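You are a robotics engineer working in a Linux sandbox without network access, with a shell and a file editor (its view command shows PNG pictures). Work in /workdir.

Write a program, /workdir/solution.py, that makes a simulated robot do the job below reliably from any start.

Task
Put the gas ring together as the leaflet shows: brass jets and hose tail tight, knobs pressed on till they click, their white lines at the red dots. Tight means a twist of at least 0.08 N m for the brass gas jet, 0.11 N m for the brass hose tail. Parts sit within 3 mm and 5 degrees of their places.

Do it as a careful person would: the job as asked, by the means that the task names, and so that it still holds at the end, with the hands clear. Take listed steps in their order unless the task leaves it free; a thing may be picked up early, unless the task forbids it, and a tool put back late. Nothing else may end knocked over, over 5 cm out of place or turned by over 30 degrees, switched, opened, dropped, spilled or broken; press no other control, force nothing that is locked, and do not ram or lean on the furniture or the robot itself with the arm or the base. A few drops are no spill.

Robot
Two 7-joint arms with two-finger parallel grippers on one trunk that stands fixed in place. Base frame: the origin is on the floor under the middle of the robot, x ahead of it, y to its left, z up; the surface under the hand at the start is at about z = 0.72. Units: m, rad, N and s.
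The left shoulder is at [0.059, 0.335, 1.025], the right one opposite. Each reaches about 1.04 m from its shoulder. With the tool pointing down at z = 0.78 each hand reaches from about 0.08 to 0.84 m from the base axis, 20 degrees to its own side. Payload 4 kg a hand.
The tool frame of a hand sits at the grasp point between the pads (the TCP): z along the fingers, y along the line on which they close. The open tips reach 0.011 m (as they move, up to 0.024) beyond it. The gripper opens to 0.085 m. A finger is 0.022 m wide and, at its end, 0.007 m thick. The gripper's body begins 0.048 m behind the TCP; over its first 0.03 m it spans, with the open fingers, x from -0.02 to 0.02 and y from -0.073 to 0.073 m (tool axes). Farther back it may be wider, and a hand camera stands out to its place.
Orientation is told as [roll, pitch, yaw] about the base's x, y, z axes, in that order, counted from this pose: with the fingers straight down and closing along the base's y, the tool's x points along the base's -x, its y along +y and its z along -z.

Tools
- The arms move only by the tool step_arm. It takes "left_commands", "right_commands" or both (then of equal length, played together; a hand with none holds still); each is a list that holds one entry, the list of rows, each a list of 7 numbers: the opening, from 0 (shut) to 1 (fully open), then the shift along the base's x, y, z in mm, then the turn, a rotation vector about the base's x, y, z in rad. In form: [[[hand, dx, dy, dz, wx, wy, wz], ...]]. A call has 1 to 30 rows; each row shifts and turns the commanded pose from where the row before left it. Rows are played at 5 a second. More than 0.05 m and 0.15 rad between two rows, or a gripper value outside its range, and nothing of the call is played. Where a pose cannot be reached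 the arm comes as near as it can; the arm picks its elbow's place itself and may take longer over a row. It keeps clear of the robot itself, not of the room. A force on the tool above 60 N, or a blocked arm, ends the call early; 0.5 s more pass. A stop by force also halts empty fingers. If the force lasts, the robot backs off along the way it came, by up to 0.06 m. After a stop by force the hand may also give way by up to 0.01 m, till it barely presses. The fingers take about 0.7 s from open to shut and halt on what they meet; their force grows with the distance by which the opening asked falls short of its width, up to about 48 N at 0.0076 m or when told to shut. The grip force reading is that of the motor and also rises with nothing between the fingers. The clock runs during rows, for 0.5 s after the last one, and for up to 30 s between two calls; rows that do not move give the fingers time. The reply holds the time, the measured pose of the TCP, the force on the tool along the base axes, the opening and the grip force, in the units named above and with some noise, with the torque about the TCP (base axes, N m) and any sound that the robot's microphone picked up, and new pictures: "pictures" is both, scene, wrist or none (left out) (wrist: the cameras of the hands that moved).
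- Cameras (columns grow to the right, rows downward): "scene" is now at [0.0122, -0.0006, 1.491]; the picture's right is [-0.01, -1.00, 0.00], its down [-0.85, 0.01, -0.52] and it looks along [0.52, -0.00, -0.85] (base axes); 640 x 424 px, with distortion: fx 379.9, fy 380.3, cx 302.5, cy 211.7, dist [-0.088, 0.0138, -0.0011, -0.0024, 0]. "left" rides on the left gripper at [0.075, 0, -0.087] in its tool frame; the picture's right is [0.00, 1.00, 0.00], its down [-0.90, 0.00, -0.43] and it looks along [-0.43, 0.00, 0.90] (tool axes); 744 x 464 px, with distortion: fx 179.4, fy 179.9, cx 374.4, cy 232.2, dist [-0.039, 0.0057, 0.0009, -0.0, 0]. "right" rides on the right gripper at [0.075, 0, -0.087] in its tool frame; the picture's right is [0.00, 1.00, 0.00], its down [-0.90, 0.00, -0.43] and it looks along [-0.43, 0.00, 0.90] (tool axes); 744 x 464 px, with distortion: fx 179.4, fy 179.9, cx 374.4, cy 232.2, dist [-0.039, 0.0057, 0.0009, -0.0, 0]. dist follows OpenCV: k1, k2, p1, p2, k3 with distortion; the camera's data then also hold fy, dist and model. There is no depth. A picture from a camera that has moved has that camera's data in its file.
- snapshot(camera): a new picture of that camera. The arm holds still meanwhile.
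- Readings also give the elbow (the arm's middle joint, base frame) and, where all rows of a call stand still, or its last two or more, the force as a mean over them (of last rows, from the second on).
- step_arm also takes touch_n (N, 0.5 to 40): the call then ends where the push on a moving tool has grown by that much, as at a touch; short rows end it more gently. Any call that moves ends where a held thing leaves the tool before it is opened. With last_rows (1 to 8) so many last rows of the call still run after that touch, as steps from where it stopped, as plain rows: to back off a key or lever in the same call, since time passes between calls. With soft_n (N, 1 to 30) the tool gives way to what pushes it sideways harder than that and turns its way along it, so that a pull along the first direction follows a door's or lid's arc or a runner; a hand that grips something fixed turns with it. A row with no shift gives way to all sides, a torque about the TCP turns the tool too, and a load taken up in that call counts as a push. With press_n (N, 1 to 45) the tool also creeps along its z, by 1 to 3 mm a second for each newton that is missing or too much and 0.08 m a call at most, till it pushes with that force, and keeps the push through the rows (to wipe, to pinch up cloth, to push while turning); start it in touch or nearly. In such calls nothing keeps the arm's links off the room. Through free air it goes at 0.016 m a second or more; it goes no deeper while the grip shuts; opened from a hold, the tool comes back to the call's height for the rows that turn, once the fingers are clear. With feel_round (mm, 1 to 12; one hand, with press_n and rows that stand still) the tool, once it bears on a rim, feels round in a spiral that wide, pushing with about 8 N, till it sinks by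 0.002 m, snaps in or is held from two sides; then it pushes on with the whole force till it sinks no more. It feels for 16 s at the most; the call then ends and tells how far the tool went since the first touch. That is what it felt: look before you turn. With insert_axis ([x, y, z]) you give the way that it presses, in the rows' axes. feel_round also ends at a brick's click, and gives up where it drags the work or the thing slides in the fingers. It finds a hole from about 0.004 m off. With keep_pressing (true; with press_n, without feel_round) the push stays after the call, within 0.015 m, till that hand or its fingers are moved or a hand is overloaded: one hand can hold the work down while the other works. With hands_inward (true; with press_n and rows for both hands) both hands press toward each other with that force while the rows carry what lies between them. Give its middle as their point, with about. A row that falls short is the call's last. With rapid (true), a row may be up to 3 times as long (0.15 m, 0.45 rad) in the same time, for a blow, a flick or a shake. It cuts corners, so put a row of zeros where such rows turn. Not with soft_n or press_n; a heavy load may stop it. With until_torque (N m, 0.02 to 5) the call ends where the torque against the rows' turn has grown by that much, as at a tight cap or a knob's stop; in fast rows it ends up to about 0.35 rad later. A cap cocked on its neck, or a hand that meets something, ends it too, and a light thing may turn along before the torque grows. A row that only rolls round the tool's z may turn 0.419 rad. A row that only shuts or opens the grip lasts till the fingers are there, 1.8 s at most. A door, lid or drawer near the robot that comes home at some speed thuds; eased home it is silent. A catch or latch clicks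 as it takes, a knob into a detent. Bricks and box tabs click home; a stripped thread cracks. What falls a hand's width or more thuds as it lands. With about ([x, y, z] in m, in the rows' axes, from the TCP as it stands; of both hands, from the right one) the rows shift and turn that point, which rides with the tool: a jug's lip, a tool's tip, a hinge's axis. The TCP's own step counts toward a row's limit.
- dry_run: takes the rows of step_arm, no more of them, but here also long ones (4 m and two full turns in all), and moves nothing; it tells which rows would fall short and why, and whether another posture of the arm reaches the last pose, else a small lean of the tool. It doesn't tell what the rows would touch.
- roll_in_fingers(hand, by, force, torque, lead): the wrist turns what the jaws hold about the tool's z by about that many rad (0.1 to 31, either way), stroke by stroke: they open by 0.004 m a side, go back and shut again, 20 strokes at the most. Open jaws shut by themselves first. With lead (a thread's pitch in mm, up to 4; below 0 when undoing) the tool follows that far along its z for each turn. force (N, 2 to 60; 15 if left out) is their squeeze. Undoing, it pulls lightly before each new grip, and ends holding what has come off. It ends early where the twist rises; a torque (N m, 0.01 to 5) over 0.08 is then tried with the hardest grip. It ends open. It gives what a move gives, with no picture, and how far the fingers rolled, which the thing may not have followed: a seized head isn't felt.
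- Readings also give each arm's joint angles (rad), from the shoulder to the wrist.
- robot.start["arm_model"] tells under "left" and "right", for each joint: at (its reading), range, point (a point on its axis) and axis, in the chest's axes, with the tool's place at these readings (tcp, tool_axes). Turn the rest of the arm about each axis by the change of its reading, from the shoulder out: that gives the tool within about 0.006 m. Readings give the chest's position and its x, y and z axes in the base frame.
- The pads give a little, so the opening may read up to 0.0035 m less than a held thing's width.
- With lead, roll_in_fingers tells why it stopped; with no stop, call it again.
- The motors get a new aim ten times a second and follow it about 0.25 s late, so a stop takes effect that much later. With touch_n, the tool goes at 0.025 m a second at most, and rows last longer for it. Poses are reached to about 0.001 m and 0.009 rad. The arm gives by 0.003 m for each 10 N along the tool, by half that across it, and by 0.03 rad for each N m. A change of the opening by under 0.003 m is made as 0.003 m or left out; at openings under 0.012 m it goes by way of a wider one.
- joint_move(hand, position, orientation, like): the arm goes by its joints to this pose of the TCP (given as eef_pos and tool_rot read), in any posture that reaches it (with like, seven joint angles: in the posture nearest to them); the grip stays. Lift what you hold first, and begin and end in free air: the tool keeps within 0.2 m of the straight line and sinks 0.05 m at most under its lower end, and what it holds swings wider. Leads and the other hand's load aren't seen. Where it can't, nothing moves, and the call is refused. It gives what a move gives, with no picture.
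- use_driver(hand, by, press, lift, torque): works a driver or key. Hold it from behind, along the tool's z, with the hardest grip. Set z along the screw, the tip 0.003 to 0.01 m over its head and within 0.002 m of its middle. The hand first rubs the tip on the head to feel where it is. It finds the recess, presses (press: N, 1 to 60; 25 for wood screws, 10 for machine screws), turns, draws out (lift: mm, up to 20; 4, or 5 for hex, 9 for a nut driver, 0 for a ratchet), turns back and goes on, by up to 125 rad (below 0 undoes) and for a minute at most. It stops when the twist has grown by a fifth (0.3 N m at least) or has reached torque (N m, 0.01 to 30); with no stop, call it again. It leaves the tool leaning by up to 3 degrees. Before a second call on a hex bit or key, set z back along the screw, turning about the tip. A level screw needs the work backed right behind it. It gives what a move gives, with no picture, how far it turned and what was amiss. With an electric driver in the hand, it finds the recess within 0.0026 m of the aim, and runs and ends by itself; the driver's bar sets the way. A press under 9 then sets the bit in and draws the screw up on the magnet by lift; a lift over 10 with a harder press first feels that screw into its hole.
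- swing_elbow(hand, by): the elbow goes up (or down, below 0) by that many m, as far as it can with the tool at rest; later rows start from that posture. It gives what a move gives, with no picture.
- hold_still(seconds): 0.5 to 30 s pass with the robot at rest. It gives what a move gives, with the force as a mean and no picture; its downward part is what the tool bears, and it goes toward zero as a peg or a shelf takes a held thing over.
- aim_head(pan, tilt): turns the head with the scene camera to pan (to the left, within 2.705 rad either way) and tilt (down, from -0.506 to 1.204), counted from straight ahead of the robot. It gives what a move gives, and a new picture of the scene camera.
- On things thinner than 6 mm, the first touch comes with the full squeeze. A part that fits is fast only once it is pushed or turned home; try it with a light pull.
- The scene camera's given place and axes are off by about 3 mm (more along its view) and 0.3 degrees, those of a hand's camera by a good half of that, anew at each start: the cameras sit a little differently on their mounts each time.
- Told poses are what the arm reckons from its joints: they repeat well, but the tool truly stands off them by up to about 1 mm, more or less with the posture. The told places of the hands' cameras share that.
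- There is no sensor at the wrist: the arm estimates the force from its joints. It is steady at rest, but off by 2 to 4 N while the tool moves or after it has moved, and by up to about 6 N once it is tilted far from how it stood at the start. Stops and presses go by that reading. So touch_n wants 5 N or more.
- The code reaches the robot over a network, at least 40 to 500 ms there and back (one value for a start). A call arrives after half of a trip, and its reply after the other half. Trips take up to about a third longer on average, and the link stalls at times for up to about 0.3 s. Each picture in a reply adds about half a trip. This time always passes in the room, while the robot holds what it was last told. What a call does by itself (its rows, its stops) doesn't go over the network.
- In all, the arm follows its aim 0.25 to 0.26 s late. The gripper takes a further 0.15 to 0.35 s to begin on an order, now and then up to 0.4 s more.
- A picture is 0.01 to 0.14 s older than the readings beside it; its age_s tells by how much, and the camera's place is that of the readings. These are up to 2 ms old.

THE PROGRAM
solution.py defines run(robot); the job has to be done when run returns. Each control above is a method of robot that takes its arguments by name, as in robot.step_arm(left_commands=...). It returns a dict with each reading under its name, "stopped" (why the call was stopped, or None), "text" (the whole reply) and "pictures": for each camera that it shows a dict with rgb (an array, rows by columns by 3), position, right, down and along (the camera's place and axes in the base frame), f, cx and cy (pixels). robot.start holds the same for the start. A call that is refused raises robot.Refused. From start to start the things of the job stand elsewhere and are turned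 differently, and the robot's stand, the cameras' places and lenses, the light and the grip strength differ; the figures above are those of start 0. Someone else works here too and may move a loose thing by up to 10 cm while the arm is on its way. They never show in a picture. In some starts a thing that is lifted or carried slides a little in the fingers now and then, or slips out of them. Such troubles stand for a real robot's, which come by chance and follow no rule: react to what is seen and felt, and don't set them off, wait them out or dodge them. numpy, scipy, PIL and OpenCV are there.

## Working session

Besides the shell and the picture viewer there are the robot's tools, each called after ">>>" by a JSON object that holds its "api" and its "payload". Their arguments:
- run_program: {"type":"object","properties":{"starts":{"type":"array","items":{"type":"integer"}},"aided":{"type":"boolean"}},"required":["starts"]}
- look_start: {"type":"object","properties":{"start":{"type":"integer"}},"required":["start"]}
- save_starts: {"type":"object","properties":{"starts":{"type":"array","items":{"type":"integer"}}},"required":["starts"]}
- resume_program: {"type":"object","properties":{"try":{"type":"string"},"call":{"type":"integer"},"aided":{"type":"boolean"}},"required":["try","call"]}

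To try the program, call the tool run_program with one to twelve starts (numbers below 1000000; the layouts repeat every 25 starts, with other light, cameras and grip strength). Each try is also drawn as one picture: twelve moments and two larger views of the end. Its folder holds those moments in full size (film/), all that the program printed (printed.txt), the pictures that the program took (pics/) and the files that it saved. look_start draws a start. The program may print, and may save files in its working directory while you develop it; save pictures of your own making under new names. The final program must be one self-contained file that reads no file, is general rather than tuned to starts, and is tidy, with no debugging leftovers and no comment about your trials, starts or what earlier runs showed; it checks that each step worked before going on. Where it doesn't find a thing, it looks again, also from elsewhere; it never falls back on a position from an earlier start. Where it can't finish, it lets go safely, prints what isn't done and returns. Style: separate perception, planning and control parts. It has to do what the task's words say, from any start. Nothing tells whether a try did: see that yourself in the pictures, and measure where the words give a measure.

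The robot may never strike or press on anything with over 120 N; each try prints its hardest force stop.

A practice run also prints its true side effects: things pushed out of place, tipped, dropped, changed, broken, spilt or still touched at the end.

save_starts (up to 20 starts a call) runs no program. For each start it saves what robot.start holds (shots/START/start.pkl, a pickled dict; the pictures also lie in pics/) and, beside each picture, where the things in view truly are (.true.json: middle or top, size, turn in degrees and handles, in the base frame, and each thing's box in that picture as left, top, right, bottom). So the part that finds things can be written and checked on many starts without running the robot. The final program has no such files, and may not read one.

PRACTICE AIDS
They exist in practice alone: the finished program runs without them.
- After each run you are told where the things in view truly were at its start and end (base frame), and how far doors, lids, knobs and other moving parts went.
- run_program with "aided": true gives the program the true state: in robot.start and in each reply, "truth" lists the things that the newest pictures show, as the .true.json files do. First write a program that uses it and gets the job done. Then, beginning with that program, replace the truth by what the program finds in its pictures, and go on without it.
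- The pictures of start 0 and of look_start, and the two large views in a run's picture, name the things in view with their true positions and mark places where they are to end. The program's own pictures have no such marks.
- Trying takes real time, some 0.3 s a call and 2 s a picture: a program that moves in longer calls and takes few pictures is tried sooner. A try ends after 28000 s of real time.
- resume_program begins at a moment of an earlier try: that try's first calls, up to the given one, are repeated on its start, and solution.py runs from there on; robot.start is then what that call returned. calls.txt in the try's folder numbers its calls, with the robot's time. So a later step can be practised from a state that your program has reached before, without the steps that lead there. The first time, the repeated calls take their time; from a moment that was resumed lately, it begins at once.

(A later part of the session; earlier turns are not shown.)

View /workdir/runs/016_start112/film.png

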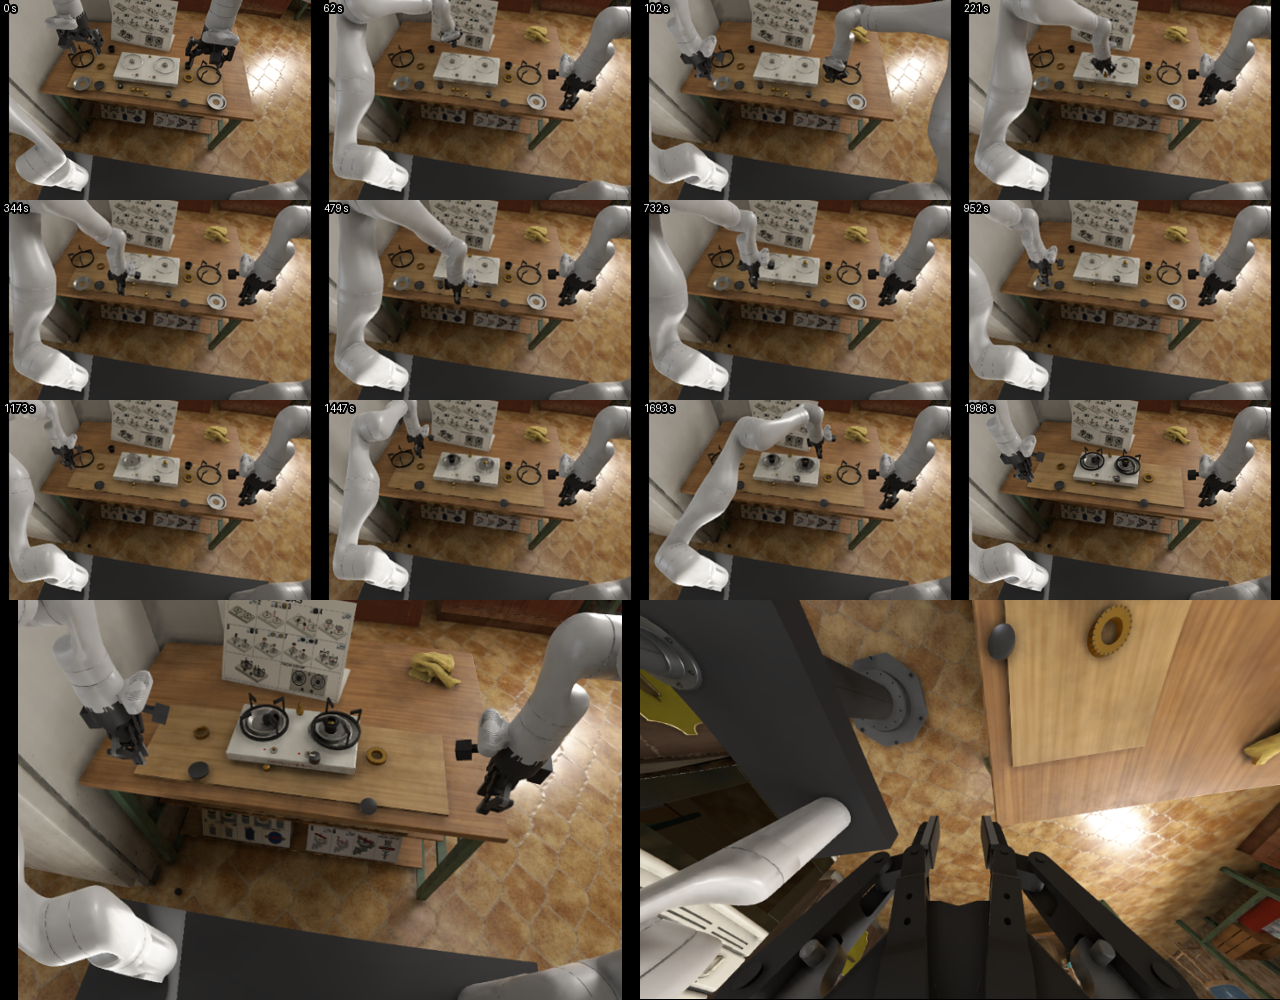

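```bash
cd /workdir && wc -l dev/src/*.py && cat dev/src/a_model.py
```

```text
  396 dev/src/a_model.py
  431 dev/src/b_perception.py
  381 dev/src/c_planning.py
  224 dev/src/d_control.py
  319 dev/src/e_job.py
 1751 total
"""Puts the two-burner table gas ring together in the order of its leaflet.

Model       shapes of the parts, the stove and the gripper; the bench as a height map
Perception  camera calibration, finding the stove and the parts, fitting their outlines
Planning    arm kinematics, grasps, regrasps, viewpoints and free paths
Control     moving, gripping, lowering, pressing and screwing with one arm
Job         the steps of the leaflet, each one checked before the next

Units are m, rad and N unless a name or a comment says mm.
"""
import contextlib
import functools
import itertools
from dataclasses import dataclass, field, replace

import cv2
import numpy as np
from scipy import ndimage
from scipy.optimize import least_squares
from scipy.spatial.transform import Rotation

# ======================================================================================
# Model
# ======================================================================================

MM = 0.001
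X, Y, Z = np.eye(3)
SIDES = {"left": 1, "right": -1}
TOOL_DOWN = np.diag([-1.0, 1.0, -1.0])


def unit(v):
    return v / np.maximum(np.linalg.norm(v, axis=-1, keepdims=True), 1e-12)


def turn(vector):
    """Rotation matrix of a rotation vector."""
    return cv2.Rodrigues(np.asarray(vector, float))[0]


def turn_of(matrix):
    """Rotation vector of a rotation matrix."""
    return Rotation.from_matrix(matrix).as_rotvec()


def angle_between(a, b):
    return np.arctan2(np.linalg.norm(np.cross(a, b)), a @ b)


def swing(a, b):
    """Rotation vector of the shortest turn from direction a to direction b."""
    axis = np.cross(a, b)
    if np.linalg.norm(axis) < 1e-9:
        axis = np.cross(a, X if abs(a[0]) < 0.9 else Y)
    return unit(axis) * angle_between(a, b)


def heading(angle):
    return np.array([np.cos(angle), np.sin(angle), 0.0])


def wrap(angle, period=2 * np.pi):
    return (angle + period / 2) % period - period / 2


def box_points(low, high, step):
    """Points on the faces of a box."""
    axes = [np.linspace(a, b, int(np.ceil((b - a) / step)) + 1) for a, b in zip(low, high)]
    grid = np.stack(np.meshgrid(*axes), -1).reshape(-1, 3)
    return grid[(np.isclose(grid, low) | np.isclose(grid, high)).any(1)]


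@dataclass(frozen=True, eq=False)
class Pose:
    """A place p and axes R (as columns)."""
    p: np.ndarray
    R: np.ndarray

    def __matmul__(self, other):
        return Pose(self.p + self.R @ other.p, self.R @ other.R)

    @property
    def z(self):
        return self.R[:, 2]

    @property
    def yaw(self):
        return np.arctan2(self.R[1, 0] - self.R[0, 1], self.R[0, 0] + self.R[1, 1])

    @property
    def tilt(self):
        return angle_between(self.z, Z)

    def inverse(self):
        return Pose(-self.R.T @ self.p, self.R.T)

    def world(self, points):
        return points @ self.R.T + self.p

    def local(self, points):
        return (points - self.p) @ self.R

    def shifted(self, shift):
        return Pose(self.p + shift, self.R)

    def turned(self, vector, about):
        R = turn(vector)
        return Pose(about + R @ (self.p - about), R @ self.R)


def upright(p, yaw=0.0):
    return Pose(np.asarray(p, float), turn(Z * yaw))


class Shape:
    """A solid made of a turned section and of boxes, all given in mm.

    The section lists (radius, height) corners counter-clockwise; a box is a pair of opposite
    corners. The shape keeps a cloud of surface points and samples of all its edges, each with
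    its direction and the normals of the two faces that meet there. `repeat` is the turn about
    the axis after which it looks the same again (None: any turn).
    """
    CELL = 0.25 * MM
    GRAIN = 1.3 * MM

    def __init__(self, name, material, section=(), boxes=(), repeat=None):
        self.name, self.material, self.repeat = name, material, repeat
        self.section = np.reshape(section, (-1, 2)) * MM
        self.boxes = np.sort(np.reshape(boxes, (-1, 2, 3)), 1) * MM
        self.radius, turned_height = self.section.max(0, initial=0)
        self.height = self.boxes[..., 2].max(initial=turned_height)
        self.middle = Z * self.height / 2
        self.size = np.hypot(np.abs(self.boxes[..., :2]).max(initial=self.radius), self.height / 2)
        self._solid = np.zeros((int(turned_height / self.CELL) + 4, int(self.radius / self.CELL) + 3), np.uint8)
        self._edges, self._cloud = [], []
        if len(self.section):
            self._add_section()
        for low, high in self.boxes:
            self._add_box(low, high)
        self.cloud = np.concatenate(self._cloud)
        _, first = np.unique(np.round(self.cloud / (self.size / 10)), axis=0, return_index=True)
        self.sparse, self.bulk = self.cloud[first], self.cloud.mean(0)
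        self.edge, self.along, self.normal_a, self.normal_b = map(np.concatenate, zip(*self._edges))
        self.sharp = (self.normal_a * self.normal_b).sum(1) < np.cos(np.radians(35))

    def _add_section(self):
        cv2.fillPoly(self._solid, [np.round(self.section / self.CELL + (0, 1)).astype(np.int32)], 1)
        step = np.clip(self.radius / 7, 1.6 * MM, 6 * MM)
        following = np.roll(self.section, -1, 0)
        ways = unit(following - self.section)
        normals = ways[:, ::-1] * (1, -1)
        facets, half_facet = np.radians(np.arange(0, 360, 6)), np.radians(3)

        def spun(rz, angles):
            return np.stack([rz[0] * np.cos(angles), rz[0] * np.sin(angles), np.full(len(angles), rz[1])], 1)

        def circle(radius, spacing):
            return np.linspace(0, 2 * np.pi, max(8, int(2 * np.pi * radius / spacing)), endpoint=False)

        for k, (a, b) in enumerate(zip(self.section, following)):
            length = np.linalg.norm(b - a)
            if a[0] > MM:
                angles = circle(a[0], step)
                self._edges.append((spun(a, angles), spun((1, 0), angles + np.pi / 2),
                                    spun(normals[k - 1], angles), spun(normals[k], angles)))
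            if normals[k][0] > 0.3 and a[0] > MM:
                count = max(1, round(length / step))
                for share in (np.arange(count) + 0.5) / count:
                    self._edges.append((spun(a + share * (b - a), facets), spun(ways[k], facets),
                                        spun(normals[k], facets - half_facet), spun(normals[k], facets + half_facet)))
            for point in np.linspace(a, b, int(length / self.GRAIN) + 2):
                self._cloud.append(spun(point, circle(point[0], self.GRAIN)))

    def _add_box(self, low, high):
        self._cloud.append(box_points(low, high, self.GRAIN))
        for i, side_a, side_b in itertools.product(range(3), (-1, 1), (-1, 1)):
            way, a, b = np.eye(3)[i], side_a * np.eye(3)[i - 1], side_b * np.eye(3)[i - 2]
            count = max(1, round((high - low)[i] / (self.size / 13)))
            shares = ((np.arange(count) + 0.5) / count - 0.5)[:, None]
            points = (low + high) / 2 + (high - low) * (shares * way + (a + b) / 2)
            self._edges.append([np.broadcast_to(v, points.shape) for v in (points, way, a, b)])

    def contains(self, points):
        x, y, z = np.moveaxis(points, -1, 0)
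        row = np.clip(z / self.CELL + 1.5, 0, self._solid.shape[0] - 1).astype(int)
        column = np.minimum(np.sqrt(x * x + y * y) / self.CELL + 0.5, self._solid.shape[1] - 1).astype(int)
        inside = self._solid[row, column] > 0
        for low, high in self.boxes:
            inside |= (x > low[0]) & (x < high[0]) & (y > low[1]) & (y < high[1]) & (z > low[2]) & (z < high[2])
        return inside


def four_times(boxes):
    """The boxes and their copies a quarter, a half and three quarters of a turn round z."""
    return [np.array(box) @ turn(Z * k * np.pi / 2).T for k in range(4) for box in boxes]


# The parts, each with z up as it is fitted and its foot at z = 0. The knob's line points along +x.
JET = Shape("gas jet", "brass", [(3.2, 0), (9.5, 0), (9.5, 13.5), (1.1, 18), (0, 18), (0, 8), (3.2, 8)])
TAIL = Shape("hose tail", "brass", [(4.2, 0), (11, 0), (11, 12.5), (5.2, 16.5), (5.2, 32), (3.8, 36), (0, 36),
                                    (0, 8), (4.2, 8)])
KNOB = Shape("knob", "dark", [(3.5, 0), (16.5, 0), (14.8, 18.8), (0, 20), (0, 9), (3.5, 9)], repeat=2 * np.pi)
DISH = Shape("drip ring", "steel", [(18.6, 0), (39, 0), (50.2, 12.5), (50.2, 15), (46, 15), (37.6, 3.5), (18.6, 3.5)])
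THROAT = Shape("burner throat", "dark", [(11.5, 0), (16.5, 0), (16.5, 30), (22.8, 30), (22.8, 33), (15.5, 33),
                                         (15.5, 38), (11.5, 38)])
LARGE_CROWN = Shape("large flame crown", "brass", [(16, 0), (30, 0), (30, 12), (16, 12)])
SMALL_CROWN = Shape("small flame crown", "brass", [(16, 0), (23.5, 0), (23.5, 12), (16, 12)])
LARGE_CAP = Shape("large burner cap", "dark", [(0, 0), (15.5, 0), (15.5, 6), (29, 6), (29, 12.5), (0, 15)])
SMALL_CAP = Shape("small burner cap", "dark", [(0, 0), (15.5, 0), (15.5, 6), (22.5, 6), (22.5, 12.5), (0, 15)])
SUPPORT = Shape("pan support", "dark", [(65.8, 0), (72, 0), (72, 9.5), (65.8, 9.5)],
                four_times([[(66, -3, 9.5), (72, 3, 56)], [(34, -3, 56), (72, 3, 66)]]), repeat=np.pi / 2)

# The stove's frame lies in the middle of its top plate, x away from the knobs, y to the left.
STOVE_CASE = Shape("stove", "white", boxes=[[(-102, -180, -42), (102, 180, 0)]])
BURNER_POST = Shape("post", "steel", [(0, 0), (18, 0), (18, 4), (11, 4), (11, 14), (3, 14), (3, 21), (0, 21)])
BURNER_RIM = Shape("rim", "white", [(58, 0), (64.5, 0), (64.5, 5.5), (58, 5.5)])
SPINDLE = Shape("spindle", "steel", [(0, 0), (10.5, 0), (10.5, 3), (3.5, 3), (3.5, 12), (0, 12)])
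INLET = Shape("inlet", "brass", [(0, 0), (8.5, 0), (8.5, 5), (4, 5), (4, 12), (0, 12)])
BURNER_AT = {side: np.array([24, 97 * sign, 0]) * MM for side, sign in SIDES.items()}
SPINDLE_AT = {side: np.array([-75, 48.5 * sign, 0]) * MM for side, sign in SIDES.items()}
INLET_AT = np.array([80, 0, 0]) * MM
RED_DOTS = np.array([at + 26 * MM * Y for at in SPINDLE_AT.values()])
STOVE_HEIGHT = 42 * MM


@dataclass(frozen=True, eq=False)
class Seat:
    """Where a part belongs: its foot's place and its spin on the stove. A threaded part sits `proud`
    of that till it is screwed down with at least `twist` (N m); one that `clicks` is pressed home."""
    name: str
    shape: Shape
    at: np.ndarray
    spin: float = 0.0
    proud: float = 0.0
    twist: float = 0.0
    clicks: bool = False

    def pose(self, stove, lift=0.0):
        return stove @ upright(self.at + Z * lift, self.spin)


def on_both(shapes, places, height, **details):
    return [Seat(f"{side} {shape.name}", shape, places[side] + Z * height * MM, **details)
            for side, shape in zip(SIDES, shapes)]


# The leaflet's steps in their order.
SEATS = [Seat("hose tail", TAIL, INLET_AT + Z * 5 * MM, proud=3 * MM, twist=0.11),
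         *on_both((JET, JET), BURNER_AT, 14, proud=3 * MM, twist=0.08),
         *on_both((KNOB, KNOB), SPINDLE_AT, 4, spin=np.pi / 2, clicks=True),
         *on_both((DISH, DISH), BURNER_AT, 0),
         *on_both((THROAT, THROAT), BURNER_AT, 4),
         *on_both((LARGE_CROWN, SMALL_CROWN), BURNER_AT, 37),
         *on_both((LARGE_CAP, SMALL_CAP), BURNER_AT, 43),
         *on_both((SUPPORT, SUPPORT), BURNER_AT, 0, spin=np.pi / 4)]

# The board under the stove, the table under the board, and the leaflet that leans behind.
BOARD = Shape("board", "wood", boxes=[[(-145, -440, -10), (145, 440, 0)]])
BOARD_AT = np.array([-38 * MM, 0, -STOVE_HEIGHT])
BOARD_HEIGHT = 10 * MM
TABLE_HALF_WIDTH = 0.6
TABLE_FRONT_MARGIN = 0.06
LEAFLET = Shape("leaflet", "white", boxes=[[(0, -210, 0), (2, 210, 297)]])
LEAFLET_LEAN = np.radians(26.5)
ROUGH_TABLE_Z = 0.72


@dataclass(eq=False)
class Body:
    """A shape where it was last seen, how well its outline met the views, and those views."""
    shape: Shape
    pose: Pose
    score: float = 1.0
    views: list = field(default_factory=list)

    @property
    def middle(self):
        return self.pose.world(self.shape.middle)


def stove_bodies(stove):
    pieces = [(STOVE_CASE, np.zeros(3)), (INLET, INLET_AT)]
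    for side in SIDES:
        pieces += [(BURNER_POST, BURNER_AT[side]), (BURNER_RIM, BURNER_AT[side]), (SPINDLE, SPINDLE_AT[side])]
    return [Body(shape, stove @ upright(at)) for shape, at in pieces]


def tip_reach(width):
    """How far the fingertips stand beyond the TCP at this opening: they swing on their links."""
    return 0.011 + np.sqrt(0.0575 ** 2 - (0.037 - (0.085 - width) / 2) ** 2) - 0.044


def hand_pieces(width):
    """The fingers and the palm as prisms: (half width along x, corners in the tool's y and z)."""
    gap, tip = width / 2, tip_reach(width)
    knuckle = 0.062 + 0.26 * gap
    finger = [(0.011, [(gap, tip), (gap + 0.007, tip), (gap + 0.013, tip - 0.006), (gap + 0.013, tip - 0.04),
                       (gap, tip - 0.04)]),
              (0.02, [(gap, tip - 0.038), (gap + 0.013, tip - 0.036), (0.022, -0.085), (0.004, -0.085)]),
              (0.014, [(gap + 0.01, tip - 0.034), (gap + 0.03, tip - 0.038), (knuckle, -0.062), (knuckle, -0.1),
                       (0.02, -0.1)])]
    pieces = [(half, np.array(corners) * (sign, 1)) for half, corners in finger for sign in (1, -1)]
    return pieces + [(0.02, np.array([(-0.02, -0.048), (0.02, -0.048), (0.04, -0.075), (-0.04, -0.075)]))]


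def prism_points(half, corners, step):
    """Points on the sides of a prism along x."""
    rim = np.concatenate([np.linspace(a, b, int(np.linalg.norm(b - a) / step) + 2)[:-1]
                          for a, b in zip(corners, np.roll(corners, -1, 0))])
    return np.concatenate([np.insert(rim, 0, x, 1) for x in np.linspace(-half, half, int(2 * half / step) + 2)])


@functools.cache
def hand_points(millimetres):
    """Points on the fingers, and on the rest of the hand with its camera, at this opening."""
    pieces = hand_pieces(millimetres * MM)
    rest = [prism_points(*piece, 0.012) for piece in pieces[2:]]
    rest.append(box_points((0.04, -0.025, -0.12), (0.1, 0.025, -0.075), 0.013))
    for radius, z in ((0.04, -0.078), (0.04, -0.095), (0.046, -0.11), (0.046, -0.13), (0.046, -0.15), (0.046, -0.18)):
        rest.append([radius * heading(angle) + z * Z for angle in np.radians(np.arange(0, 360, 20))])
    return np.concatenate([prism_points(*piece, 0.0045) for piece in pieces[:2]]), np.concatenate(rest)


class Terrain:
    """A height map of everything solid on the bench."""
    CELL = 1.5 * MM
    LOW, HIGH = np.array([0.2, -0.9]), np.array([1.2, 0.9])

    def __init__(self, floor, bodies=()):
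        """`floor` is a level, or another terrain to build on."""
        size = np.ceil((self.HIGH - self.LOW) / self.CELL).astype(int)
        self.top = floor.top.copy() if isinstance(floor, Terrain) else np.full(size, floor, np.float32)
        self._grown = {0: self.top}
        for body in bodies:
            points = body.pose.world(body.shape.cloud)
            np.maximum.at(self.top, self._cells(points), points[:, 2].astype(np.float32))

    def _cells(self, points):
        return tuple(np.clip((points[..., k] - self.LOW[k]) / self.CELL, 0, self.top.shape[k] - 1).astype(int)
                     for k in (0, 1))

    def height(self, points, margin=0.0):
        """The highest solid within `margin` of each point's place in plan."""
        reach = int(round(margin / self.CELL))
        if reach not in self._grown:
            self._grown[reach] = cv2.dilate(self.top, np.ones((2 * reach + 1,) * 2, np.uint8))
        return self._grown[reach][self._cells(points)]

    def gap(self, points, margin=0.0):
        """The least height of a set of points (the last but one axis) over the terrain."""
        return (points[..., 2] - self.height(points, margin)).min(-1)

    def shows(self, points, eye):
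        """Which points have a free line to the eye."""
        steps = np.geomspace(0.006, 0.12, 16)[:, None]
        return self.gap(points[..., None, :] + steps * unit(eye - points)[..., None, :]) > -2 * MM

    def rest(self, shape, pose):
        """The pose moved up or down till the shape stands on the terrain."""
        return pose.shifted(-Z * self.gap(pose.world(shape.sparse)))


class Bench:
    """What is known of the work place: the stove, the board, the leaflet and the parts."""

    def __init__(self, stove):
        self.stove = stove
        self.board = stove @ upright(BOARD_AT)
        self.leaflet = None
        self.loose, self.fitted = [], []
        self._ground = (None, None)

    @property
    def table_z(self):
        return self.board.p[2] - BOARD_HEIGHT

    @property
    def wall_y(self):
        """The wall stands at the table's left end."""
        return self.board.p[1] + TABLE_HALF_WIDTH

    def terrain(self, without=None):
        """The height map of the bench with all parts but one."""
        layout = (self.stove, self.board, self.leaflet)
        if self._ground[0] != layout:
            bodies = stove_bodies(self.stove) + [Body(BOARD, self.board)]
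            bodies += [Body(LEAFLET, self.leaflet)] if self.leaflet else []
            self._ground = (layout, Terrain(self.table_z, bodies))
        return Terrain(self._ground[1], [body for body in self.loose + self.fitted if body is not without])

    def move_stove(self, stove):
        """Takes the stove's new pose; what stands on it goes along."""
        for body in self.loose + self.fitted:
            if STOVE_CASE.contains(self.stove.local(body.middle) * (1, 1, 0) - MM * Z):
                body.pose, body.views = stove @ self.stove.inverse() @ body.pose, []
        self.stove = stove
```

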